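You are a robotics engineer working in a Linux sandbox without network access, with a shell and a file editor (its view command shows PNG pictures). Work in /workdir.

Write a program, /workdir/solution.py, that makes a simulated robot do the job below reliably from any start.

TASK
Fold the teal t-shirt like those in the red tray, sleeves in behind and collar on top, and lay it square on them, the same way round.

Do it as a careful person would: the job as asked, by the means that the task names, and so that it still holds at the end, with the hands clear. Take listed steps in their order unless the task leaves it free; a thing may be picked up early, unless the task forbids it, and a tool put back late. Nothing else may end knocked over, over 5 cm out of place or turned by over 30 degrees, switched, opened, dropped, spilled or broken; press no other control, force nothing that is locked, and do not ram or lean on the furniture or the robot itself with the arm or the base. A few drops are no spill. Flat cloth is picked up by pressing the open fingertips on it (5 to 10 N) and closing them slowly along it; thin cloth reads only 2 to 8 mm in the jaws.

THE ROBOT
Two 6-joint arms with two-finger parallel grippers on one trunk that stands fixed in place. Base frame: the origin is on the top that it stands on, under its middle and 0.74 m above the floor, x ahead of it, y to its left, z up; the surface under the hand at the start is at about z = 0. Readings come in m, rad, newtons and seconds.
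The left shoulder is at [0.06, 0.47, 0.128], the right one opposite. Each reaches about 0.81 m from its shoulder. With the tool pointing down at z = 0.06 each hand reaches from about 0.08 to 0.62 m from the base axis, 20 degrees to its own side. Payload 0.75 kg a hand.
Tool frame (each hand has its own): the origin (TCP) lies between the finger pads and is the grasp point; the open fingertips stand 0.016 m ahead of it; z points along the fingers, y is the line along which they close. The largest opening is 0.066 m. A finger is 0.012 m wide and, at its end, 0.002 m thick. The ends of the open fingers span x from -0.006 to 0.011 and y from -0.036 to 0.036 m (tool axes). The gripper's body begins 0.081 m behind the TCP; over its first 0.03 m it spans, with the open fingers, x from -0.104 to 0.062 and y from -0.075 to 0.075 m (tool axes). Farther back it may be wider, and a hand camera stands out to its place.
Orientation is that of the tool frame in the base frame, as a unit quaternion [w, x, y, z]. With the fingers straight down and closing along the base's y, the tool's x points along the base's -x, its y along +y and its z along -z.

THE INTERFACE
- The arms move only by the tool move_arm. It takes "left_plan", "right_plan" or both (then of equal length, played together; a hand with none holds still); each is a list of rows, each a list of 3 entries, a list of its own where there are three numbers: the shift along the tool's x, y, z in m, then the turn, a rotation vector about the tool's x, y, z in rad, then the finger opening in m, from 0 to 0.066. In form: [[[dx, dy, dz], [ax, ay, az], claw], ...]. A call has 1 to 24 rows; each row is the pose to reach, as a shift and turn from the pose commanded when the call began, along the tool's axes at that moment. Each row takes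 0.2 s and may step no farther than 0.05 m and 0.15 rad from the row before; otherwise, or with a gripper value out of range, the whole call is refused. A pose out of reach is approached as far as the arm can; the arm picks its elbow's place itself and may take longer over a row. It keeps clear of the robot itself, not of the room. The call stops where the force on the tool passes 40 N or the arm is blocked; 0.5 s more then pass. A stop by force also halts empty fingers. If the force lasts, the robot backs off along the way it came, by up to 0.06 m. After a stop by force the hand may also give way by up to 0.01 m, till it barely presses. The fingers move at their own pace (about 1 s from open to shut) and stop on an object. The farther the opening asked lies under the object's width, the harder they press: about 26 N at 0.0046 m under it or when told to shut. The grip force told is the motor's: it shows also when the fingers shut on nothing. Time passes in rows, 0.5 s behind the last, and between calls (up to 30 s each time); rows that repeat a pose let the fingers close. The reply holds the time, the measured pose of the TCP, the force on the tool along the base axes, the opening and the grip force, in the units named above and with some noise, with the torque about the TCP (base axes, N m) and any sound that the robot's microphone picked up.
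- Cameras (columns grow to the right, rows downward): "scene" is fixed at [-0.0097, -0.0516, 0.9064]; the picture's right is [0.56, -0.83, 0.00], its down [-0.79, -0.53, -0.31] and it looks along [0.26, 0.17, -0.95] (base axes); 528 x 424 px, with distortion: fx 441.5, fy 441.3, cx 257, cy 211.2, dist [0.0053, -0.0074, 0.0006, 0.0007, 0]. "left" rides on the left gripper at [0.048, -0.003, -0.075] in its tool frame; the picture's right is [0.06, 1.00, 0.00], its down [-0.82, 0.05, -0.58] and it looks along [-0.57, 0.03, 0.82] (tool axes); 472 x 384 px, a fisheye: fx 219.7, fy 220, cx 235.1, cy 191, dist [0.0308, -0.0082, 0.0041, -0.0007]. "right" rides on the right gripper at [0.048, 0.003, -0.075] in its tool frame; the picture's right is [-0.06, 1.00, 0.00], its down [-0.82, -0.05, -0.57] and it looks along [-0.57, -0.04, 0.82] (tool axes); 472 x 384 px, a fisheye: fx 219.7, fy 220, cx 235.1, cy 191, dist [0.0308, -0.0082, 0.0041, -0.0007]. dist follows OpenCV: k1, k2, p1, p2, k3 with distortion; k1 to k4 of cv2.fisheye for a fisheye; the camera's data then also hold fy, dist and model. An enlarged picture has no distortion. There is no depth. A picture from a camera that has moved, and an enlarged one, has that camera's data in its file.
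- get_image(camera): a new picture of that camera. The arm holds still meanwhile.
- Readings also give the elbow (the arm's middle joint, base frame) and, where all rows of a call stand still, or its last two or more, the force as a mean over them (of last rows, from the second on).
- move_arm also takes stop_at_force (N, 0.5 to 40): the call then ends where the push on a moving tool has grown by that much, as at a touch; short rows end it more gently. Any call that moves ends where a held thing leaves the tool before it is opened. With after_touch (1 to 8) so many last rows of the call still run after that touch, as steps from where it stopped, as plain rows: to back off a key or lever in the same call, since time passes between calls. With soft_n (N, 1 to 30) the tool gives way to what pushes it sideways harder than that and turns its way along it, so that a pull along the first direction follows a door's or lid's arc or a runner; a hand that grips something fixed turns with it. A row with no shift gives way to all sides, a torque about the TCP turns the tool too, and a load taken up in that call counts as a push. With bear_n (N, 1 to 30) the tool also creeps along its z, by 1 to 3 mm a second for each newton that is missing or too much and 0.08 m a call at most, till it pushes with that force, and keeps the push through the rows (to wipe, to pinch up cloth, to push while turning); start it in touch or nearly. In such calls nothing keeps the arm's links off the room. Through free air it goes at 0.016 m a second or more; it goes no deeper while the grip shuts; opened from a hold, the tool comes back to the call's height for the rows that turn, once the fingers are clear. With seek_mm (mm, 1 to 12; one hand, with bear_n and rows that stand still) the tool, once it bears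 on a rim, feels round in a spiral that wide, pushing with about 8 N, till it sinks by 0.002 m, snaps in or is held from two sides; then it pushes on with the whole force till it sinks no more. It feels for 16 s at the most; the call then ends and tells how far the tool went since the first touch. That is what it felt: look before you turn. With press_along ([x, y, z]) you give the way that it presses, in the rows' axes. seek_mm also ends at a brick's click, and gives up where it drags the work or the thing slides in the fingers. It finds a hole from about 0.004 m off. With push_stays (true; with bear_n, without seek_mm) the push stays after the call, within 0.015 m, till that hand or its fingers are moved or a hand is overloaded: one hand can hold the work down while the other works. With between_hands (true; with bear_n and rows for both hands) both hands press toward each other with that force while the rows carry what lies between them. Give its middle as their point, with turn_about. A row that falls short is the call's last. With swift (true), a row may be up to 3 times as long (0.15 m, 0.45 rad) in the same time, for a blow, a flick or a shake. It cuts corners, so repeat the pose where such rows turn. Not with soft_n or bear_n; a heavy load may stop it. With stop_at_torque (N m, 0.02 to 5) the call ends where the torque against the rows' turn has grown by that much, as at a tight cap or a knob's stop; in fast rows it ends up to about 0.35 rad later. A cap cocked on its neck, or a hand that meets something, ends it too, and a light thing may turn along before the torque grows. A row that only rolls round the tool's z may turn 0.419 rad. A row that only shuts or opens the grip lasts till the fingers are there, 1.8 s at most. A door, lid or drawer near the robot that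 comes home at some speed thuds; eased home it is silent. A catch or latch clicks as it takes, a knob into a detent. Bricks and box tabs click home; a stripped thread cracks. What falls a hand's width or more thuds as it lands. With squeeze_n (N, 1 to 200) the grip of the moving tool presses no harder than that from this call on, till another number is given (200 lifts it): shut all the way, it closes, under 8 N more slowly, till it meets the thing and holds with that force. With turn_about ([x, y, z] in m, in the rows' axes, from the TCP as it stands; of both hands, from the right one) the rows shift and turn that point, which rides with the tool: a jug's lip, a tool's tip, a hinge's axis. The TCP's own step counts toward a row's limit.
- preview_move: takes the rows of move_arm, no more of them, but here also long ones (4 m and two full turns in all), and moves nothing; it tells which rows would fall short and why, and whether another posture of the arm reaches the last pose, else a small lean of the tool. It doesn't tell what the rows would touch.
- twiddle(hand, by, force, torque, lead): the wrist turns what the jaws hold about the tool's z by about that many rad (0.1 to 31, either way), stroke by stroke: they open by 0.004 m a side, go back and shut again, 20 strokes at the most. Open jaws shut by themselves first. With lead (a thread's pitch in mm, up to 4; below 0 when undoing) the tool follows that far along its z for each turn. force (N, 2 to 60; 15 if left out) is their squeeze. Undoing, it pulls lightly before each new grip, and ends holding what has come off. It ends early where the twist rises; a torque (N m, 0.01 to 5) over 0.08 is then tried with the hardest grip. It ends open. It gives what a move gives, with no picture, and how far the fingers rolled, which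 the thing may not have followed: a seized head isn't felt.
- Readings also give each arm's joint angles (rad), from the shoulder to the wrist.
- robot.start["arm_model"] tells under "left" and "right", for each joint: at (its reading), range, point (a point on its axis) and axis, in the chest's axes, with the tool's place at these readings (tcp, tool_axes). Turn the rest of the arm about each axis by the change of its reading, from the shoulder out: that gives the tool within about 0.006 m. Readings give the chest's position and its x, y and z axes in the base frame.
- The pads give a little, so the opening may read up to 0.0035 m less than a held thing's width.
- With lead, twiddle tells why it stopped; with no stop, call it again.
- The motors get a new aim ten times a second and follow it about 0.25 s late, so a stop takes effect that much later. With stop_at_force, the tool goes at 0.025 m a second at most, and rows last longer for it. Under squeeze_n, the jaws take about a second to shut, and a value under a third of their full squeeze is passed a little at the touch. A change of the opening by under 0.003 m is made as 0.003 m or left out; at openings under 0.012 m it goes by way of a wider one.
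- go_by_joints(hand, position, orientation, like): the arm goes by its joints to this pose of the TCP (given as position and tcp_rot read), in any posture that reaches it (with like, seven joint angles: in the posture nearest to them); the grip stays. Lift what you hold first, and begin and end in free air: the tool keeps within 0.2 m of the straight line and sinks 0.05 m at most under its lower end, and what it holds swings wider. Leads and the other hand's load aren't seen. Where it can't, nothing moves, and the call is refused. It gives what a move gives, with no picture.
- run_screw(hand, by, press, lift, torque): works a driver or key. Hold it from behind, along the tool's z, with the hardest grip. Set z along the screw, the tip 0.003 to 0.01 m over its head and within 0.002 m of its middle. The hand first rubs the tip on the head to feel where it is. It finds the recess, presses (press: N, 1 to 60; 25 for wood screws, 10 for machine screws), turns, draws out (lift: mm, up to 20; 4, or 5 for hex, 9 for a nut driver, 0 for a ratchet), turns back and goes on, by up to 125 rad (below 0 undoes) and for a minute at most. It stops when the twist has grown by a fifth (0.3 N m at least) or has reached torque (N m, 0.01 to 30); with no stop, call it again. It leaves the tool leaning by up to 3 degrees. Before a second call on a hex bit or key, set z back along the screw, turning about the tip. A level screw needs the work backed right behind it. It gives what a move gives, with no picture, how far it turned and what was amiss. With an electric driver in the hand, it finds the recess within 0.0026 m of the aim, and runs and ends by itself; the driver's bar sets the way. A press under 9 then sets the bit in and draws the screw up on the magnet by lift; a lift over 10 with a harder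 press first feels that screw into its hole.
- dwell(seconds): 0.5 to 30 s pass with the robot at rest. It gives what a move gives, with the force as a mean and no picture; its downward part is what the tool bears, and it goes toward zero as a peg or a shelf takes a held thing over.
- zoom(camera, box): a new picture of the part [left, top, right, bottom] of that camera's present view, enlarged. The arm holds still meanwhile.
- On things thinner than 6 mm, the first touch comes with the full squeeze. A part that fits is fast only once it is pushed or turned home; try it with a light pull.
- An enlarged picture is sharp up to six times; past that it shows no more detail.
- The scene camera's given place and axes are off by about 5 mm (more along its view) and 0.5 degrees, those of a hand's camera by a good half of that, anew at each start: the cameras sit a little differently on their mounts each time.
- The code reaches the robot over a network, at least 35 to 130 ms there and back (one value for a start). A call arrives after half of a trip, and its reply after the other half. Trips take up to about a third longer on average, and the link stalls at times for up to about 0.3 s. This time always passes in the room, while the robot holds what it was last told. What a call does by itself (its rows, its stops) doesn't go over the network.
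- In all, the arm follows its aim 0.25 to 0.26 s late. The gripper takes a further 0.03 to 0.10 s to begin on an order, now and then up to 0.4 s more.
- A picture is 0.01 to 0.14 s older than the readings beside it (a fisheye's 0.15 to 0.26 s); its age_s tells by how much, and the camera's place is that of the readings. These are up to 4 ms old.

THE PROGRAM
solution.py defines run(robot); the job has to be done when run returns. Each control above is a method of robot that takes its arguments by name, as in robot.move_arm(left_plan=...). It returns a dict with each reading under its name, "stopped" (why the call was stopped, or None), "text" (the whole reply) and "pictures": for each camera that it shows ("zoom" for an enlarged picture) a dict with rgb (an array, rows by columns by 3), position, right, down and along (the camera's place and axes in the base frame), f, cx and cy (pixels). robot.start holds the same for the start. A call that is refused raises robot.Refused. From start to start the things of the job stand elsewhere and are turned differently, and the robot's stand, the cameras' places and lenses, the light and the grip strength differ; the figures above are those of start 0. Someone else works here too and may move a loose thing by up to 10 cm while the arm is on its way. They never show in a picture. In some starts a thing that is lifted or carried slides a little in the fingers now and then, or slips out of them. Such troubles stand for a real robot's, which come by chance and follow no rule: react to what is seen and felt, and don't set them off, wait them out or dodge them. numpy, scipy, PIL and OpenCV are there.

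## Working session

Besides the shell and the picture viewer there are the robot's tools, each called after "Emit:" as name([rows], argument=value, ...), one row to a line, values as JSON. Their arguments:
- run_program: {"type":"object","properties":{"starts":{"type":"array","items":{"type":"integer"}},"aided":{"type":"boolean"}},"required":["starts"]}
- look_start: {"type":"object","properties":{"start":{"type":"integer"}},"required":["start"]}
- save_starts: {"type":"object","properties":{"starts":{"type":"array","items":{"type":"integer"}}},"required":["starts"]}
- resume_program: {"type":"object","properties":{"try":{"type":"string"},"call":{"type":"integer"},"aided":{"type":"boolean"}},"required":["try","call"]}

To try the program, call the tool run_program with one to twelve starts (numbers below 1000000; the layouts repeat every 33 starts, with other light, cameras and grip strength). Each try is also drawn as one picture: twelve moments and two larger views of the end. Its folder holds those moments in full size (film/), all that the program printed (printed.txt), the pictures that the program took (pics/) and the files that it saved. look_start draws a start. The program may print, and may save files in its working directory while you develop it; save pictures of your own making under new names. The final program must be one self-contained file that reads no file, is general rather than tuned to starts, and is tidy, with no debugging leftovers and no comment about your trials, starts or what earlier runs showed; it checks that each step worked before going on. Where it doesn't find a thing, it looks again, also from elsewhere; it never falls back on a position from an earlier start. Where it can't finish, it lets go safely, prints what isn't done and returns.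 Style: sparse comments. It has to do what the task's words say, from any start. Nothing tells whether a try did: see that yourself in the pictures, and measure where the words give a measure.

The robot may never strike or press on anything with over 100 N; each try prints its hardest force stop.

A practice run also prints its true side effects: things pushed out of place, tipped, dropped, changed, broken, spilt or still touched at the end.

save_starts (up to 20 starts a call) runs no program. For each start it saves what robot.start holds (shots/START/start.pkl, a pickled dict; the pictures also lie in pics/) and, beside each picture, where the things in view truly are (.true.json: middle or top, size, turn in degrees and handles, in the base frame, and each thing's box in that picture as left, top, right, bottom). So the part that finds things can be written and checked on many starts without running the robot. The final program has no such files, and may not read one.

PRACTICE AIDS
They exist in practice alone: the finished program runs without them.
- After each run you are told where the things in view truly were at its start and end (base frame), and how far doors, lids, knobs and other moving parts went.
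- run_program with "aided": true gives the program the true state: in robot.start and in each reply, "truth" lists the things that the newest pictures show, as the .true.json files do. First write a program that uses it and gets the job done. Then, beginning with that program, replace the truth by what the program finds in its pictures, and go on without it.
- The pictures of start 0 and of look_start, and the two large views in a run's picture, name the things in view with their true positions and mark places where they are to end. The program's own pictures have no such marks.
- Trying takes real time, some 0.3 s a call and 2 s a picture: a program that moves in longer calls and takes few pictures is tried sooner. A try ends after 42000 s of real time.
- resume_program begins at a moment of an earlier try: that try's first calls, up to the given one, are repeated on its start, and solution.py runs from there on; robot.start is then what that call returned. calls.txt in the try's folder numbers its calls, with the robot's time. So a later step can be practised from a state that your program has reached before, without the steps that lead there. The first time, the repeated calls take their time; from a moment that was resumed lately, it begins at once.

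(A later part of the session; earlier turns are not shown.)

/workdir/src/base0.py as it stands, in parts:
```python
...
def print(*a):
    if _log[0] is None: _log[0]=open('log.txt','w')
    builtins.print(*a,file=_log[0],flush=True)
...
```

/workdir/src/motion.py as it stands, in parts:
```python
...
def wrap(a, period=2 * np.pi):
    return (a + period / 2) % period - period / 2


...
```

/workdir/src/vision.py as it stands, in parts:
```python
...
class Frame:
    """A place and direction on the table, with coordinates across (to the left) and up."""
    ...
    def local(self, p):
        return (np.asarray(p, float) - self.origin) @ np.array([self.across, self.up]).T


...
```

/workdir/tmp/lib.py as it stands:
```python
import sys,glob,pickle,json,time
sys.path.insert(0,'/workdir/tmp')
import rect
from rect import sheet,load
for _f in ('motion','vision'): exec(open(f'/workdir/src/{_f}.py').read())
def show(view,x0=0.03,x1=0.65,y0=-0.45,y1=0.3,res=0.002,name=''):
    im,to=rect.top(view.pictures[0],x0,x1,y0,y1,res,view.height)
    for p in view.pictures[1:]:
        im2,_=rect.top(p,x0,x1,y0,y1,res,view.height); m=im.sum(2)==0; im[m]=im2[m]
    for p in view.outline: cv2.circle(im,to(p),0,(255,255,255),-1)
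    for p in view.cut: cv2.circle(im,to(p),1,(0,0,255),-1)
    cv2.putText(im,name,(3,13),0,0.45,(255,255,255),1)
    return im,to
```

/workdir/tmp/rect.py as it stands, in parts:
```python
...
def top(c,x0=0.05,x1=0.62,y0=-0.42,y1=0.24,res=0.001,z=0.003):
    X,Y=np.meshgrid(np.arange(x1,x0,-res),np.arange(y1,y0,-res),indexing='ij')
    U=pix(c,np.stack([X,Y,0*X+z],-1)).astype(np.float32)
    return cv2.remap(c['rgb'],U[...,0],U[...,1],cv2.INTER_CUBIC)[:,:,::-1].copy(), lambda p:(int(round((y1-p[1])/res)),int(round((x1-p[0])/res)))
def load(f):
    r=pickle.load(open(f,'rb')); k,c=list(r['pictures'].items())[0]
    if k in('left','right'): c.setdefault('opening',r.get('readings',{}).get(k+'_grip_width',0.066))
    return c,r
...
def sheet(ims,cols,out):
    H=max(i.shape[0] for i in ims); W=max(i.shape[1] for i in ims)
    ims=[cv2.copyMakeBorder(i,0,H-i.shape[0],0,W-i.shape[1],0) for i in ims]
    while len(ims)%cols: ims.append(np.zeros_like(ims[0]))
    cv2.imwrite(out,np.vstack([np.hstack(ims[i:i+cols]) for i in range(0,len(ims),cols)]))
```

```bash
cd /workdir; for s in 330 337 345 338 332 342; do echo == $s; grep -E '^LOOK|^flat|MISSED|SETB|FAULT|GAVE|steer|drag|  rim' runs/021_start$s/log.txt | sed -E "s/\{'top_z.*//" | cut -c1-150; done
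```

```text
== 330
  rim [-0.08   0.142] [ 0.36 -0.26] -0.3 38 -0.0009112195612219071
  rim [-0.08   0.142] [ 0.36 -0.26] -1.15 36 0.0009914006185228752
  rim [-0.08   0.142] [ 0.36 -0.26] -1.15 39 -0.006523406157938866
  rim [-0.08   0.142] [ 0.36 -0.26] -0.9 39 0.003983375111908771
  rim [-0.08   0.142] [ 0.34 -0.35] -0.02 46 0.004965640731697876
LOOK s 0.0287 1 hem 0.0 ['heaped'] 
LOOK s 0.0931 1 hem 0.9484483 ['heaped', 'spread'] 
flat 0.152436 sun 0.0 [0.211 0.098] 0.0372792639448439
LOOK s 0.1422 1 hem 0.97622716 ['heaped', 'spread', 'laid'] 
flat 0.0041455086 sun 0.0027418556 [0.094 0.088] 0.023219506998506837
LOOK s 0.0738 1 hem 0.7271417 ['heaped', 'spread', 'laid', 'sideways'] 
LOOK s 0.0979 1 hem 0.9060895 ['spread', 'laid', 'sideways', 'spread'] 
flat 0.13259368 sun 0.0 [0.205 0.069] 0.06749421085443263
LOOK s 0.1384 1 hem 0.9507947 ['laid', 'sideways', 'spread', 'laid'] 
flat 0.0022615918 sun 0.0 [0.088 0.092] 0.0304769176753649
LOOK f 0.1002 1 
LOOK f 0.0783 1 
drag tops [0.411 0.413] gap 0.1369771090330885 panel [-0.003  0.098] 0.015383401780595385
LOOK folded 0.0417 1 bundle [0.248 0.092] -0.8 [0.194 0.213] 0.016 -0.019 0.0056 
  rim [-0.08   0.142] [ 0.36  -0.183] -0.07 45 0.00786081923970458
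LOOK bundle 0.0417 1 
  steer -0.08 [-0.002 -0.002] 0.1 share 0.51
  steer -0.098 [0.    0.003] 4.6 share 0.52
LOOK pile 0.0402 1 INSPECT [0.003 0.004] -3.0 [0.189 0.211] off 0.016 out 0.011 
  rim [0.08  0.142] [ 0.36 -0.26] 1.15 39 0.0013247033963933175
  rim [0.08  0.142] [ 0.36 -0.26] 1.15 38 -0.0038527942121094755
  rim [0.08  0.142] [ 0.36 -0.26] 0.88 37 -0.0013871539796132815
  rim [-0.08   0.142] [ 0.16  -0.213] -0.06 39 -0.00046782451385110613
== 337
  rim [-0.08   0.142] [ 0.36 -0.26] 0.3 40 0.00400087461935017
  rim [0.08  0.142] [ 0.36 -0.26] 1.15 36 0.00018336860246223607
  rim [0.08  0.142] [ 0.36 -0.26] 1.15 45 -0.004776928839085176
  rim [0.08  0.142] [ 0.36 -0.26] 0.8 35 -0.012447737331788028
  rim [-0.08   0.142] [ 0.34 -0.35] -0.01 45 -0.003577883284070965
LOOK s 0.028 1 hem 0.0 ['heaped'] 
LOOK s 0.0928 1 hem 0.95532924 ['heaped', 'spread'] 
flat 0.14112622 sun 0.0 [0.199 0.049] 0.1296060492063953
LOOK s 0.142 1 hem 0.97043025 ['heaped', 'spread', 'laid'] 
flat 0.0021704768 sun 0.0023455508 [0.085 0.087] -0.0013895938052731899
LOOK s 0.0796 1 hem 0.7600479 ['heaped', 'spread', 'laid', 'sideways'] 
LOOK s 0.0956 1 hem 0.94910157 ['spread', 'laid', 'sideways', 'spread'] 
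flat 0.13357952 sun 0.0 [0.191 0.06 ] 0.0018003470692049537
LOOK s 0.1352 1 hem 0.9589114 ['laid', 'sideways', 'spread', 'laid'] 
flat 0.0032576842 sun 0.0 [0.087 0.088] -0.03179108194515882
LOOK f 0.0953 1 
LOOK f 0.0794 1 
drag tops [0.417 0.413] gap 0.14075486692681874 panel [0.003 0.108] 0.005128160174234342
LOOK folded 0.0416 1 bundle [0.253 0.083] 1.2 [0.191 0.217] 0.014 -0.018 0.0054 
  rim [-0.08   0.142] [ 0.36  -0.185] -0.04 41 -0.006837751154183336
LOOK bundle 0.0416 1 
  steer -0.08 [-0.002 -0.002] 2.4 share 0.43
  steer -0.098 [ 0.004 -0.004] -2.6 share 0.48
LOOK pile 0.039 1 INSPECT [0.004 0.007] 4.3 [0.185 0.213] off 0.021 out 0.009 
  rim [-0.08   0.142] [ 0.36 -0.26] -1.15 39 -0.010576843726657459
  rim [-0.08   0.142] [ 0.36 -0.26] -1.15 37 -0.00310439693515685
  rim [-0.08   0.142] [ 0.36 -0.26] -0.89 34 0.002194387890365093
  rim [-0.08   0.142] [ 0.189 -0.196] -0.22 37 0.002914536814227431
  rim [-0.08   0.142] [ 0.189 -0.196] -0.08 38 0.005244720735583644
  rim [-0.08   0.142] [ 0.189 -0.196] 0.2 40 0.005096140230686941
== 345
  rim [-0.08   0.142] [ 0.36 -0.26] 0.3 39 -0.007883228197485381
  rim [0.08  0.142] [ 0.36 -0.26] 1.15 29 -0.010946671663998264
  rim [0.08  0.142] [ 0.36 -0.26] 1.15 40 -0.002011385972149532
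  rim [-0.08   0.142] [ 0.34 -0.35] 0.75 37 0.0005489363824135451
LOOK s 0.0293 1 hem 0.0 ['heaped'] 
LOOK s 0.0952 1 hem 0.9639474 ['heaped', 'spread'] 
flat 0.14082144 sun 0.0 [0.196 0.054] 0.11920473656447343
LOOK s 0.1456 1 hem 0.9823841 ['heaped', 'spread', 'laid'] 
flat 0.0037287576 sun 0.0026081954 [0.086 0.09 ] -0.03243839289067078
LOOK s 0.0799 1 hem 0.64961314 ['heaped', 'spread', 'laid', 'sideways'] 
LOOK s 0.1024 1 hem 0.96884173 ['spread', 'laid', 'sideways', 'spread'] 
flat 0.123586446 sun 0.0 [0.166 0.096] -0.06012764484799788
LOOK s 0.1376 1 hem 0.96866524 ['laid', 'sideways', 'spread', 'laid'] 
flat 0.0018298851 sun 0.0 [0.084 0.094] -0.036988973737801606
LOOK f 0.0995 1 
LOOK f 0.077 1 
drag tops [0.413 0.404] gap 0.1387013124022555 panel [-0.004  0.112] 0.02050994413944629
LOOK folded 0.0415 1 bundle [0.255 0.083] -5.3 [0.187 0.219] 0.012 -0.015 0.0046 
  rim [-0.08   0.142] [ 0.36  -0.191] -0.01 49 0.004521584117160582
LOOK bundle 0.0415 1 
  steer -0.08 [-0.004 -0.005] -3.3 share 0.39
  steer -0.098 [0.001 0.005] 3.6 share 0.49
LOOK pile 0.0408 2 INSPECT [0.007 0.012] 0.9 [0.179 0.227] off 0.014 out 0.009 
  rim [-0.08   0.142] [ 0.36 -0.26] -1.15 48 0.005091303795236826
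  rim [-0.08   0.142] [ 0.36 -0.26] -1.15 37 -0.001557461490239248
  rim [-0.08   0.142] [ 0.36 -0.26] -0.98 34 -0.0014013341157029513
  rim [-0.08   0.142] [ 0.188 -0.194] -0.29 35 0.000693422330367649
== 338
LOOK s 0.0283 1 hem 0.0 ['heaped'] 
MISSED an arm was stopped on its way to the cloth
LOOK s 0.0283 1 hem 0.0 ['heaped'] 
LOOK s 0.0886 1 hem 0.92946136 ['heaped', 'spread'] 
flat 0.16636449 sun 0.0 [ 0.203 -0.119] -0.0023862329807271595
LOOK s 0.141 1 hem 0.9915612 ['heaped', 'spread', 'laid'] 
flat 0.0034367412 sun 0.0 [ 0.084 -0.088] 0.018696547545157823
LOOK f 0.1068 1 
LOOK f 0.0806 1 
drag tops [0.421 0.404] gap 0.13671486766131488 panel [0.005 0.108] -0.06401497783434396
LOOK folded 0.0435 1 bundle [ 0.255 -0.086] 1.7 [0.197 0.221] 0.01 -0.02 0.0054 
  rim [0.08  0.142] [0.36  0.187] -0.04 40 -0.003621076794988895
LOOK bundle 0.0435 1 
  steer -0.08 [-0.002 -0.005] 1.3 share 0.48
  steer -0.098 [-0.003  0.001] -1.7 share 0.46
LOOK pile 0.0418 1 INSPECT [-0.003  0.003] -0.8 [0.191 0.219] off 0.007 out 0.009 
FAULT pile
SETBACK injected pile 200.3 None
  rim [0.08  0.142] [0.366 0.35 ] 0.09 46 -0.005835797848519425
LOOK s 0.0373 1 hem 0.38344246 ['heaped'] 
LOOK s 0.0518 1 hem 0.60327786 ['heaped', 'spread'] 
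LOOK s 0.0869 1 hem 0.82664573 ['heaped', 'spread', 'spread'] 
flat 0.118469365 sun 0.0 [ 0.463 -0.126] -3.139959104497315
LOOK s 0.095 1 hem 0.804816 ['heaped', 'spread', 'spread', 'laid'] 
flat 0.12994844 sun 8.328125e-05 [ 0.066 -0.093] -0.08827021422117855
MISSED the fingers shut on nothing
LOOK s 0.0954 1 hem 0.71124583 ['heaped', 'spread', 'spread', 'laid'] 
LOOK s 0.1139 1 hem 0.9086707 ['spread', 'spread', 'laid', 'spread'] 
flat 0.087138504 sun 0.00032059767 [ 0.143 -0.083] -0.0500692581155515
LOOK s 0.1317 1 hem 0.96143234 ['spread', 'laid', 'spread', 'laid'] 
flat 0.015729249 sun 2.1742188e-05 [ 0.073 -0.082] -0.014397337380099712
SETBACK the shirt could not be laid flat 407.2 None
GAVE UP Traceback (most recent call last):
  rim [-0.08   0.142] [0.41  0.308] 0.19 39 0.00038850628856368363
== 332
LOOK s 0.0284 1 hem 0.0 ['heaped'] 
LOOK s 0.0993 1 hem 0.9334445 ['heaped', 'spread'] 
flat 0.13464014 sun 0.0 [ 0.205 -0.084] -0.03635286673061828
LOOK s 0.1388 1 hem 0.94828695 ['heaped', 'spread', 'laid'] 
flat 0.004444439 sun 0.0 [ 0.096 -0.088] 0.003228579048128881
LOOK f 0.1007 1 
LOOK f 0.0752 1 
FAULT strip
SETBACK injected strip 118.8 None
LOOK s 0.0748 1 hem 0.72741795 ['heaped'] 
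LOOK s 0.0766 1 hem 0.5189238 ['heaped', 'spread'] 
LOOK s 0.0891 1 hem 0.53858584 ['heaped', 'spread', 'spread'] 
LOOK s 0.099 1 hem 0.867126 ['heaped', 'spread', 'spread', 'spread'] 
flat 0.13417219 sun 0.0 [ 0.207 -0.078] -0.037384578143155045
LOOK s 0.1393 1 hem 0.9710527 ['spread', 'spread', 'spread', 'laid'] 
flat 0.007878903 sun 0.0 [ 0.091 -0.083] 0.006577318177191259
LOOK f 0.1016 1 
LOOK f 0.0743 1 
drag tops [0.435 0.418] gap 0.10619471529336792 panel [-0.02   0.099] 0.0
LOOK folded 0.0407 1 bundle [ 0.265 -0.101] -1.3 [0.192 0.211] 0.012 -0.013 0.0045 
  rim [0.08  0.142] [0.36  0.163] 0.24 22 0.012248305384720368
LOOK bundle 0.0407 1 
  steer -0.08 [-0.002 -0.   ] 0.2 share 0.46
  steer -0.098 [0.    0.002] 2.0 share 0.49
LOOK pile 0.0405 1 INSPECT [-0.     0.007] 0.1 [0.193 0.209] off 0.016 out 0.01 
  rim [0.08  0.142] [0.33  0.322] -0.31 23 0.008016275406595136
== 342
  rim [-0.08   0.142] [0.38 0.35] -0.08 52 0.006558023899803769
LOOK s 0.0275 1 hem 0.0 ['heaped'] 
LOOK s 0.0837 1 hem 0.8972312 ['heaped', 'spread'] 
flat 0.16236947 sun 0.0 [ 0.215 -0.13 ] 0.10305445633819425
LOOK s 0.1349 1 hem 0.9424345 ['heaped', 'spread', 'laid'] 
flat 0.0032024186 sun 0.0 [ 0.089 -0.074] -0.006311726368160295
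LOOK f 0.103 1 
LOOK f 0.0794 1 
drag tops [0.408 0.408] gap 0.13845821538404215 panel [-0.014  0.108] -0.07422237728012782
LOOK folded 0.0424 1 bundle [ 0.252 -0.094] 0.3 [0.203 0.212] 0.01 -0.032 0.0065 
  rim [0.08  0.142] [0.36  0.175] 0.13 41 0.008819261743066797
LOOK bundle 0.0424 1 
FAULT slip3
SETBACK injected slip3 192.1 None
  rim [0.08  0.142] [0.361 0.35 ] -0.02 49 0.004821991749333399
LOOK s 0.0321 1 hem 0.37216905 ['heaped'] 
LOOK s 0.0643 1 hem 0.74627256 ['heaped', 'spread'] 
LOOK s 0.1003 1 hem 0.9280484 ['heaped', 'spread', 'spread'] 
flat 0.12258838 sun 0.0 [ 0.196 -0.08 ] 0.06833920593047746
LOOK s 0.1363 1 hem 0.91358656 ['heaped', 'spread', 'spread', 'laid'] 
flat 0.0047729625 sun 0.0 [ 0.088 -0.075] 0.01553422763781117
LOOK f 0.1026 1 
LOOK f 0.0786 1 
drag tops [0.415 0.413] gap 0.15106552556652417 panel [0.001 0.117] -0.02563540852167767
LOOK folded 0.0412 1 bundle [ 0.257 -0.077] 5.2 [0.194 0.214] 0.015 -0.025 0.0065 
  rim [0.08  0.142] [0.36  0.195] 0.11 39 0.009008138072152755
LOOK bundle 0.0412 1 
  steer -0.08 [ 0.015 -0.009] 4.7 share 0.58
  steer -0.098 [ 0.006 -0.002] 1.4 share 0.61
LOOK pile 0.0419 1 INSPECT [-0.001 -0.   ] 1.0 [0.192 0.218] off 0.006 out 0.008 
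  rim [0.08  0.142] [0.412 0.236] 0.07 40 0.0042041383749296946
```

```bash
cd /workdir; rm -f tmp/v.png; python3 tmp/judge.py '021_start330,021_start337,021_start345,021_start332,021_start342' all; ls runs/021_start338/*Zend*
```

```text
021_start330 edges(mm out) L,R,fold,collar [  2  16 -25  25] minrect [198 230] core [192 214] turn -3 out 12 fill 0.9 top 0.08 centre [ 4 12] neck [  4 124] yellow [  1 -16]
021_start330 edges(mm out) L,R,fold,collar [ -5  19 -28  10] minrect [203 211] core [191 200] turn -2 out 8 fill 0.9 top 0.08 centre [ 5 13] neck [  3 124] yellow [  1 -16]
021_start337 edges(mm out) L,R,fold,collar [-6 13 -7 16] minrect [196 232] core [188 218] turn 3 out 11 fill 0.89 top 0.085 centre [10 -1] neck [ 14 114] yellow [-2  1]
021_start337 edges(mm out) L,R,fold,collar [ -6  17 -48  -3] minrect [179 199] core [195 122] turn 2 out 42 fill 0.74 top 0.081 centre [ 10 -20] neck [22 95] yellow [  -8 -111]
021_start345 edges(mm out) L,R,fold,collar [-10   9  -5  20] minrect [190 241] core [182 229] turn 1 out 8 fill 0.91 top 0.08 centre [12  1] neck [  9 121] yellow [-1  2]
021_start345 edges(mm out) L,R,fold,collar [ -3  22 -14  12] minrect [207 223] core [200 210] turn 2 out 11 fill 0.91 top 0.079 centre [12  4] neck [ 10 120] yellow [2 1]
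021_start332 edges(mm out) L,R,fold,collar [  8  15 -18  10] minrect [212 221] core [196 211] turn -1 out 8 fill 0.87 top 0.084 centre [5 1] neck [ 12 108] yellow [-3 -2]
021_start332 edges(mm out) L,R,fold,collar [ -5  18 -18  12] minrect [202 223] core [190 211] turn 0 out 10 fill 0.89 top 0.084 centre [6 1] neck [ 13 111] yellow [-4 -2]
021_start342 edges(mm out) L,R,fold,collar [ 5 11  1  3] minrect [205 230] core [195 220] turn 0 out 9 fill 0.9 top 0.082 centre [  1 -12] neck [  4 106] yellow [-4  3]
021_start342 edges(mm out) L,R,fold,collar [ 5 12  1  3] minrect [206 231] core [195 222] turn 0 out 8 fill 0.9 top 0.082 centre [  1 -11] neck [  4 107] yellow [-4  3]
runs/021_start338/r042_Zend.pkl
runs/021_start338/r084_Zend.pkl
```

View /workdir/tmp/v.png

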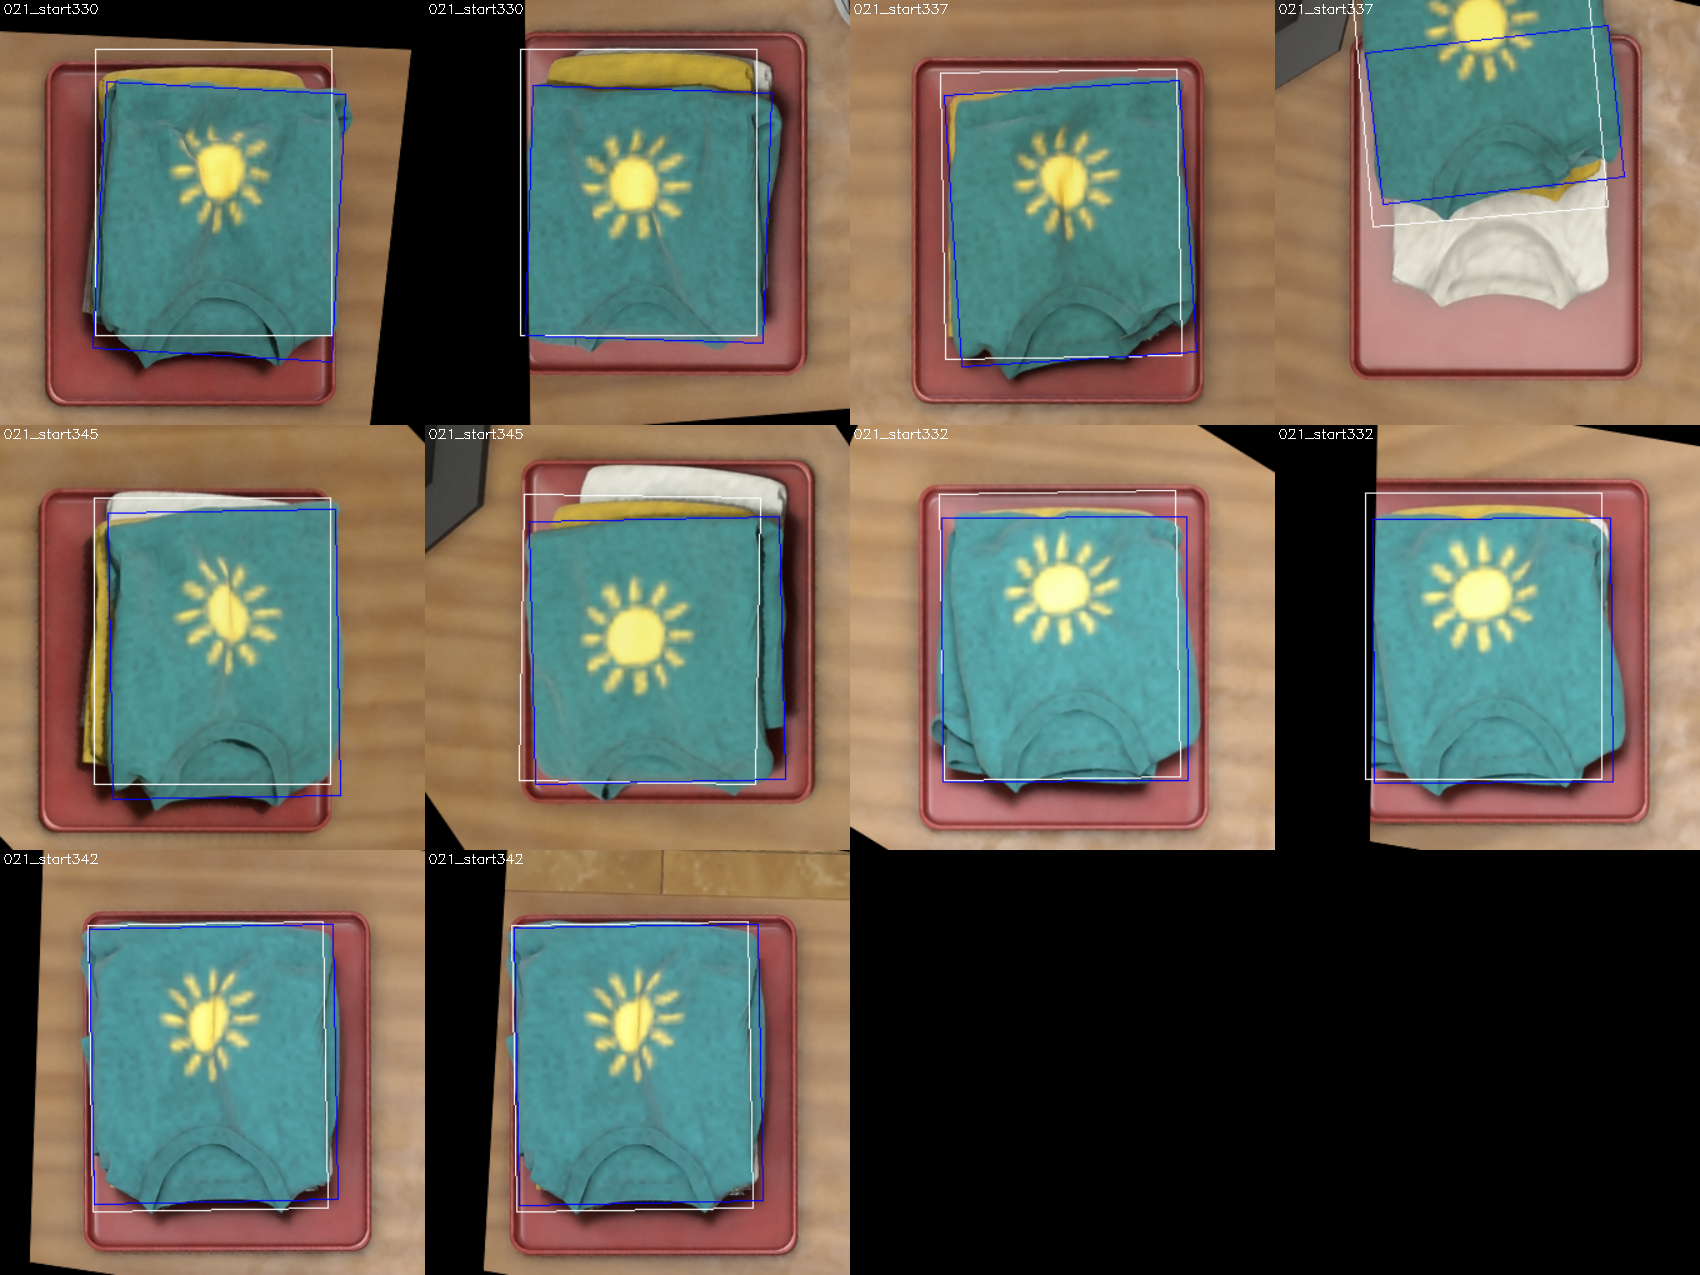

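```bash
cd /workdir; awk '/LOOK pile/{f=1} f' runs/021_start337/log.txt | grep -v -E '^(left|right|chest)' | sed -E 's/\[ ?[-0-9. e]{60,}\]/[..]/; s/TEXT.*chest axes/TEXT/' | cut -c1-260 | sed -n '38,100p'
```

```text
  TRAY err [-8.778  8.634] -0.5 [0.369, -0.288, 0.007] -31.0
  mv269 t=384.6 w=5034 n=10  | r [0.504, -0.202, 0.103] e[-2, 0, -3] r1 F[1, 1, 1] g32.5/0
  pic74 call270 right
  rim [-0.08   0.142] [ 0.36 -0.26] -0.89 34 0.002194387890365093
  mv271 t=386.2 w=5050 n=4  | r [0.506, -0.201, 0.02] e[0, 0, 4] r0 F[0, 1, 14] g33.3/2
  mv272 t=387.0 w=5069 n=1  | r [0.506, -0.201, 0.02] e[0, 0, -1] r0 F[-2, -1, 9] g32.5/0
  mv273 t=388.2 w=5095 n=1  | r [0.506, -0.202, 0.02] e[0, -1, -1] r1 F[-4, -4, 6] g3.9/23
  mv274 t=390.2 w=5130 n=7  | r [0.511, -0.317, 0.02] e[-2, 8, -2] r3 F[6, 4, 8] g6.2/23
  mv275 t=391.2 w=5149 n=1  | r [0.51, -0.32, 0.02] e[-3, 5, -2] r1 F[2, 3, 5] g18.5/1
  mv276 t=392.2 w=5169 n=2  | r [0.506, -0.326, 0.042] e[-7, -1, -20] r3 F[1, 0, -3] g18.2/0
  mv277 t=395.2 w=5188 n=12  | r [0.253, -0.52, 0.196] e[3, 0, -4] r0 F[3, -1, 1] g18.2/0
  mv278 t=396.0 w=5191 n=0  | r [0.251, -0.52, 0.196] e[1, 0, -4] r1 F[3, 0, 0] g18.2/0
  pic75 call279 scene
  mv280 t=398.2 w=5198 n=7  | r [0.342, -0.272, 0.342] e[-1, -1, -8] r1 F[-4, -2, -4] g66.1/0
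  pic76 call281 right
  tray [ 0.348 -0.296] 21.2 [..] [210, 454] 0.43
  TRAY err [-2.03  12.114] 0.2 [0.35, -0.308, 0.007] -69.0
  mv282 t=402.0 w=5208 n=14  | r [0.51, -0.323, 0.105] e[-1, 0, -1] r1 F[1, 1, 2] g31.9/0
  pic77 call283 right
  rim [-0.08   0.142] [ 0.189 -0.196] -0.22 37 0.002914536814227431
  mv284 t=403.6 w=5223 n=4  | r [0.512, -0.322, 0.019] e[-1, 0, 3] r0 F[-2, -1, 15] g33.0/3
  mv285 t=404.4 w=5239 n=1  | r [0.511, -0.322, 0.019] e[0, 0, -1] r0 F[-2, -2, 12] g32.8/2
  mv286 t=405.6 w=5265 n=1  | r [0.513, -0.322, 0.02] e[2, 0, 0] r1 F[2, 0, 9] g3.9/23
  mv287 t=408.1 w=5312 n=8 stopped in row 8 (right hand): the force on the tool passed its limit at 40 N (the readings are from after the stop); the commanded pose is now the measured one | r [0.381, -0.257, 0.031] e[36, -1, 9] r6 F[1, 0, -3] g4.8/23
   TEXT: [[1.0, 0.0, 0.0], [0.0, 1.0, 0.0], [0.0, 0.0, 1.0]] stops so far: 1, the hardest at 40 N stopped in row 8 (right hand): the force on the tool passed its limit at 40 N (the readings are from after the stop); the commanded pose is now the measured one
  mv288 t=409.1 w=5336 n=1  | r [0.379, -0.258, 0.031] e[-2, -1, 0] r1 F[-3, -3, 0] g17.9/0
  mv289 t=410.1 w=5358 n=2  | r [0.375, -0.261, 0.062] e[-2, -2, -9] r2 F[1, 0, -4] g17.9/0
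  mv290 t=412.9 w=5369 n=11  | r [0.25, -0.516, 0.197] e[0, 4, -3] r1 F[2, -1, 1] g17.9/0
  mv291 t=413.7 w=5371 n=0  | r [0.249, -0.519, 0.197] e[-1, 1, -3] r1 F[0, 1, 0] g17.9/0
  pic78 call292 scene
  mv293 t=415.7 w=5379 n=6  | r [0.334, -0.305, 0.344] e[0, -1, -6] r1 F[-4, -3, -4] g65.8/0
  pic79 call294 right
  tray [ 0.221 -0.222] 15.3 [..] [189, 453] 0.38
  mv295 t=417.5 w=5386 n=4  | r [0.217, -0.23, 0.347] e[4, 4, -3] r1 F[2, 3, 2] g65.8/0
  pic80 call296 right
  tray [ 0.221 -0.223] 195.3 [..] [238, 453] 0.48
  TRAY err [-4.043  3.391] -0.7 [0.225, -0.226, 0.007] -74.0
  mv297 t=419.9 w=5394 n=7  | r [0.376, -0.26, 0.106] e[-2, -2, 0] r0 F[1, 0, 2] g32.5/0
  pic81 call298 right
  rim [-0.08   0.142] [ 0.189 -0.196] -0.08 38 0.005244720735583644
  mv299 t=421.5 w=5413 n=4  | r [0.38, -0.258, 0.019] e[-1, -1, 3] r0 F[-2, -1, 17] g33.3/2
  mv300 t=422.3 w=5432 n=1  | r [0.38, -0.258, 0.019] e[0, 0, -1] r0 F[1, 1, 10] g32.8/1
  mv301 t=423.5 w=5460 n=1  | r [0.382, -0.258, 0.02] e[2, 0, -1] r0 F[2, 2, 6] g3.9/23
  mv302 t=424.6 w=5479 n=2  | r [0.372, -0.24, 0.027] e[25, 3, 5] r5 F[34, 15, -4] g5.0/23
   TEXT: [[1.0, 0.0, 0.0], [0.0, 1.0, 0.0], [0.0, 0.0, 1.0]] stops so far: 1, the hardest at 40 N
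  mv303 t=430.2 w=5592 n=1  | r [0.363, -0.241, 0.024] e[17, 2, 2] r3 F[22, 11, -4] g22.4/11
  mv304 t=431.2 w=5612 n=2  | r [0.362, -0.242, 0.06] e[16, 1, -2] r3 F[22, 12, -3] g23.0/12
  mv305 t=433.0 w=5650 n=14 stopped in row 6 (right hand): the force on the tool passed its limit at 47 N (the readings are from after the stop); the commanded pose is now the measured one | r [0.349, -0.306, 0.163] e[99, 214, -37] r80 F[-3, 0, -1] g32.8/0
   TEXT: [[1.0, -0.0001, 0.0], [0.0001, 1.0, 0.0], [0.0, 0.0, 1.0]] stops so far: 2, the hardest at 47 N stopped in row 6 (right hand): the force on the tool passed its limit at 47 N (the readings are from after the stop); the commanded pose is now the measure
  pic82 call306 scene
  mv307 t=435.0 w=5701 n=6  | r [0.183, -0.209, 0.347] e[0, 0, -3] r1 F[-2, -3, -4] g66.1/0
  pic83 call308 right
  tray [ 0.245 -0.239] 3.2 [..] [272, 320] 0.55
  TRAY err [-8.146  5.452] 0.2 [0.253, -0.244, 0.007] -87.0
  mv309 t=437.6 w=5712 n=8  | r [0.392, -0.302, 0.112] e[2, 5, 6] r1 F[1, 0, 2] g31.9/0
  mv310 t=438.8 w=5717 n=3  | r [0.392, -0.303, 0.207] e[-1, -2, -13] r2 F[1, 1, -2] g31.9/0
  mv311 t=440.4 w=5723 n=0  | r [0.251, -0.52, 0.198] e[1, 0, -2] r1 F[3, -1, 2] g31.9/0
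  pic84 call312 scene
  mv313 t=442.6 w=5731 n=7  | r [0.236, -0.252, 0.344] e[0, -2, -6] r1 F[-2, -2, -3] g65.8/0
  pic85 call314 right
  tray [ 0.25  -0.236] 3.2 [..] [311, 370] 0.63
  TRAY err [-3.41   8.054] 0.2 [0.253, -0.244, 0.007] -87.0
  mv315 t=445.1 w=5741 n=7  | r [0.392, -0.304, 0.105] e[-3, 0, -1] r1 F[1, 1, 1] g31.6/0
```

```bash
cd /workdir; cat > tmp/pile.py <<'E'
exec(open('/workdir/tmp/lib.py').read())
for d in sorted(glob.glob('/workdir/runs/'+sys.argv[1])):
    print(d[-12:]); last=None
    for f in sorted(glob.glob(d+'/r*.pkl')):
        r=pickle.load(open(f,'rb')); T=r.get('truth') or []
        g=lambda n:([t for t in T if n in t['name']]+[None])[0]
        tr,ye,wh=g('tray'),g('yellow'),g('white')
        if not(tr and ye and wh): continue
        fr=Frame(tr['centre'][:2],np.radians(tr['yaw']+90))
        s=np.r_[1000*fr.local(ye['centre'][:2]),wrap(ye['yaw']-tr['yaw'],360),1000*fr.local(wh['centre'][:2]),wrap(wh['yaw']-tr['yaw'],360)]
        if last is None or np.abs(s-last).max()>2.5: print('  ',f.split('/')[-1],r.get('readings',{}).get('time_s'),tr['centre'][:2],tr['yaw'],np.round(s).astype(int)); last=s
E
python3 tmp/pile.py '021_*'
```

```text
021_start330
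   r001_scene.pkl 4.6 [0.16, -0.234] -98.0 [-4  3  1 -6  2 -1]
   r004_scene.pkl 20.3 [0.341, -0.268] -111.0 [ 2 -6  2  6 -7 -1]
   r007_scene.pkl 34.8 [0.323, -0.252] -165.0 [ 2 -7  3  8 -3 -1]
   r010_scene.pkl 49.9 [0.363, -0.239] 137.0 [  2  -7   2   5 -10  -1]
   r013_scene.pkl 67.1 [0.373, -0.255] 91.0 [ 2 -7  2  5 -5 -1]
   r064_scene.pkl 341.1 [0.365, -0.196] 89.0 [  1 -16   0   1 -14  -3]
   r069_scene.pkl 355.5 [0.361, -0.259] 155.0 [  1 -16  -1   7 -18  -4]
   r072_scene.pkl 371.2 [0.366, -0.247] -143.0 [  1 -17  -1   2 -17  -4]
   r075_scene.pkl 386.9 [0.354, -0.259] -95.0 [  1 -16  -1  -2 -14  -4]
021_start332
   r001_scene.pkl 4.2 [0.316, 0.333] 80.0 [-2  3  1 -5  2 -2]
   r058_scene.pkl 323.2 [0.363, 0.166] 93.0 [-2  4  2  3  5 -1]
   r066_scene.pkl 355.6 [0.363, 0.166] 93.0 [-3 -2  1  2 -2 -2]
   r071_scene.pkl 372.0 [0.337, 0.31] 71.0 [-4 -2  0  1 -6 -2]
021_start337
   r001_scene.pkl 3.2 [0.186, -0.215] -78.0 [-3  3  1  6  3 -1]
   r004_scene.pkl 21.1 [0.353, -0.262] -61.0 [-3  2  1 -3 -1 -1]
   r007_scene.pkl 41.0 [0.344, -0.283] -5.0 [-4  3  1 -4  1 -1]
   r010_scene.pkl 56.7 [0.367, -0.292] 49.0 [-2  3  2  2 -3 -1]
   r013_scene.pkl 72.8 [0.374, -0.267] 90.0 [-3  3  2  1  1 -1]
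   r056_scene.pkl 317.7 [0.365, -0.207] 87.0 [-2  1  1 -2  0 -2]
   r072_scene.pkl 379.4 [0.369, -0.288] -31.0 [-1 -1  1  5 -7 -2]
   r075_scene.pkl 396.0 [0.35, -0.308] -69.0 [-1 -3  1  2 -3 -1]
   r078_scene.pkl 413.7 [0.225, -0.226] -74.0 [-1 -2  1  7 -1 -2]
   r082_scene.pkl 433.0 [0.253, -0.244] -87.0 [  -8 -114    5    5  -20   -1]
   r087_scene.pkl 457.3 [0.197, -0.207] -76.0 [  -8 -111    5    8  -19   -1]
021_start338
   r001_scene.pkl 4.3 [0.413, 0.307] 92.0 [-3  3  1  2  3 -1]
   r031_scene.pkl 168.1 [0.372, 0.181] 86.0 [-4  3  2 -3  1 -1]
   r039_scene.pkl 200.3 [0.372, 0.181] 86.0 [-2 -6  3 -1 -7  0]
   r081_scene.pkl 426.0 [0.406, 0.298] 89.0 [-2 -7  3  2 -8  0]
021_start342
   r001_scene.pkl 4.2 [0.411, 0.231] 94.0 [-3  3  1  3  3 -2]
   r004_scene.pkl 20.1 [0.373, 0.338] 85.0 [-3  3  1 -4  1 -2]
   r032_scene.pkl 174.8 [0.36, 0.173] 91.0 [-3  4  1  1  3 -1]
   r042_scene.pkl 229.8 [0.369, 0.331] 86.0 [-3  4  1 -3  2 -2]
   r074_scene.pkl 401.8 [0.36, 0.192] 90.0 [-3  5  2  1  3 -1]
021_start345
   r001_scene.pkl 4.6 [0.182, -0.217] -79.0 [-4  2  1  6  3 -1]
   r004_scene.pkl 23.1 [0.353, -0.257] -64.0 [  0   3   0   8 -23  -5]
   r007_scene.pkl 42.6 [0.357, -0.28] -4.0 [  0   4   0   3 -22  -5]
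   r010_scene.pkl 58.2 [0.36, -0.291] 52.0 [  0   3  -1  10 -27  -5]
   r013_scene.pkl 74.7 [0.339, -0.358] 90.0 [  0   3   0   6 -23  -5]
   r053_scene.pkl 302.9 [0.354, -0.21] 86.0 [ -1   3   0   3 -22  -5]
   r067_scene.pkl 356.7 [0.362, -0.259] 26.0 [ -1   3   0   7 -23  -4]
   r070_scene.pkl 373.6 [0.365, -0.283] -28.0 [  0   2   0  12 -27  -4]
   r073_scene.pkl 390.4 [0.347, -0.301] -67.0 [  0   2  -1   9 -21  -4]
```

```bash
cd /workdir; cat > tmp/t_plate.py <<'E'
exec(open('/workdir/tmp/lib.py').read()); log=lambda *a:None
ims=[]
for f in ['021_start337/r078_scene','021_start337/r080_right','021_start345/r001_scene','021_start345/r002_right','021_start330/r001_scene','021_start330/r002_right']:
    c,r=load('/workdir/runs/'+f+'.pkl'); im,to=rect.top(c,-.12,.42,-.62,.1,.0013,.006)
    for x in np.arange(-.1,.42,.05):
        for y in np.arange(-.6,.1,.05): cv2.circle(im,to((x,y)),1,(255,255,255) if round(x*20)%2 or round(y*20)%2 else (0,255,0),-1)
    cv2.circle(im,to((.06,-.47)),4,(0,0,255),-1); cv2.circle(im,to((0,0)),4,(0,0,255),-1); cv2.putText(im,f,(3,13),0,.45,(255,255,255),1); ims.append(im)
sheet(ims,3,'/workdir/tmp/v.png')
E
rm -f tmp/v.png; python3 tmp/t_plate.py; for s in 330 337 345; do grep -A6 -m1 '  rim' runs/021_start$s/log.txt | cut -c1-150; done
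```

```text
  rim [-0.08   0.142] [ 0.36 -0.26] -0.3 38 -0.0009112195612219071
  mv9 t=11.0 w=38 n=4  | r [0.284, -0.323, 0.02] e[1, -1, 4] r0 F[-3, -5, 25] g32.6/2
  mv10 t=11.8 w=43 n=1  | r [0.284, -0.323, 0.02] e[0, 0, -1] r0 F[-1, -1, 13] g32.3/1
  mv11 t=12.9 w=49 n=1  | r [0.285, -0.323, 0.02] e[1, 0, -1] r1 F[3, 1, 8] g3.8/27
  mv12 t=15.1 w=62 n=8  | r [0.449, -0.386, 0.02] e[-6, 4, -2] r2 F[-6, -1, 7] g3.8/27
  mv13 t=16.0 w=67 n=1  | r [0.452, -0.389, 0.02] e[-4, 1, -2] r1 F[-3, -1, 4] g17.6/0
  mv14 t=17.0 w=71 n=2  | r [0.449, -0.389, 0.047] e[-6, 0, -15] r2 F[1, 0, -3] g17.9/0
  rim [-0.08   0.142] [ 0.36 -0.26] 0.3 40 0.00400087461935017
  mv9 t=10.0 w=36 n=4  | r [0.344, -0.255, 0.02] e[4, -1, 3] r1 F[1, 0, 13] g31.9/0
  mv10 t=10.8 w=40 n=1  | r [0.343, -0.255, 0.02] e[-1, 0, -1] r0 F[0, 0, 4] g31.4/0
  mv11 t=12.2 w=48 n=1  | r [0.342, -0.256, 0.02] e[-1, -1, -1] r0 F[-3, -1, 5] g3.9/23
  mv12 t=14.4 w=61 n=8  | r [0.517, -0.253, 0.02] e[-6, 3, -2] r1 F[-7, -2, 6] g4.2/23
  mv13 t=15.4 w=66 n=1  | r [0.519, -0.254, 0.02] e[-4, 2, -2] r1 F[-5, -2, 5] g17.9/0
  mv14 t=16.5 w=69 n=2  | r [0.518, -0.258, 0.04] e[-5, -2, -22] r3 F[0, 0, -3] g17.9/0
  rim [-0.08   0.142] [ 0.36 -0.26] 0.3 39 -0.007883228197485381
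  mv9 t=11.0 w=35 n=4  | r [0.334, -0.259, 0.02] e[3, -3, 4] r1 F[0, -4, 20] g32.5/1
  mv10 t=11.8 w=40 n=1  | r [0.333, -0.258, 0.02] e[0, 0, -1] r0 F[0, 0, 10] g32.2/0
  mv11 t=13.3 w=49 n=1  | r [0.334, -0.259, 0.02] e[0, -1, -1] r1 F[0, -1, 8] g3.8/22
  mv12 t=15.7 w=67 n=8  | r [0.511, -0.257, 0.02] e[-5, 5, -2] r1 F[-6, -1, 9] g3.8/23
  mv13 t=17.5 w=78 n=1  | r [0.511, -0.258, 0.02] e[-5, 5, -2] r1 F[-2, -1, 0] g17.7/0
  mv14 t=18.5 w=81 n=2  | r [0.513, -0.264, 0.04] e[-4, -2, -22] r3 F[1, 0, -3] g17.7/0
```

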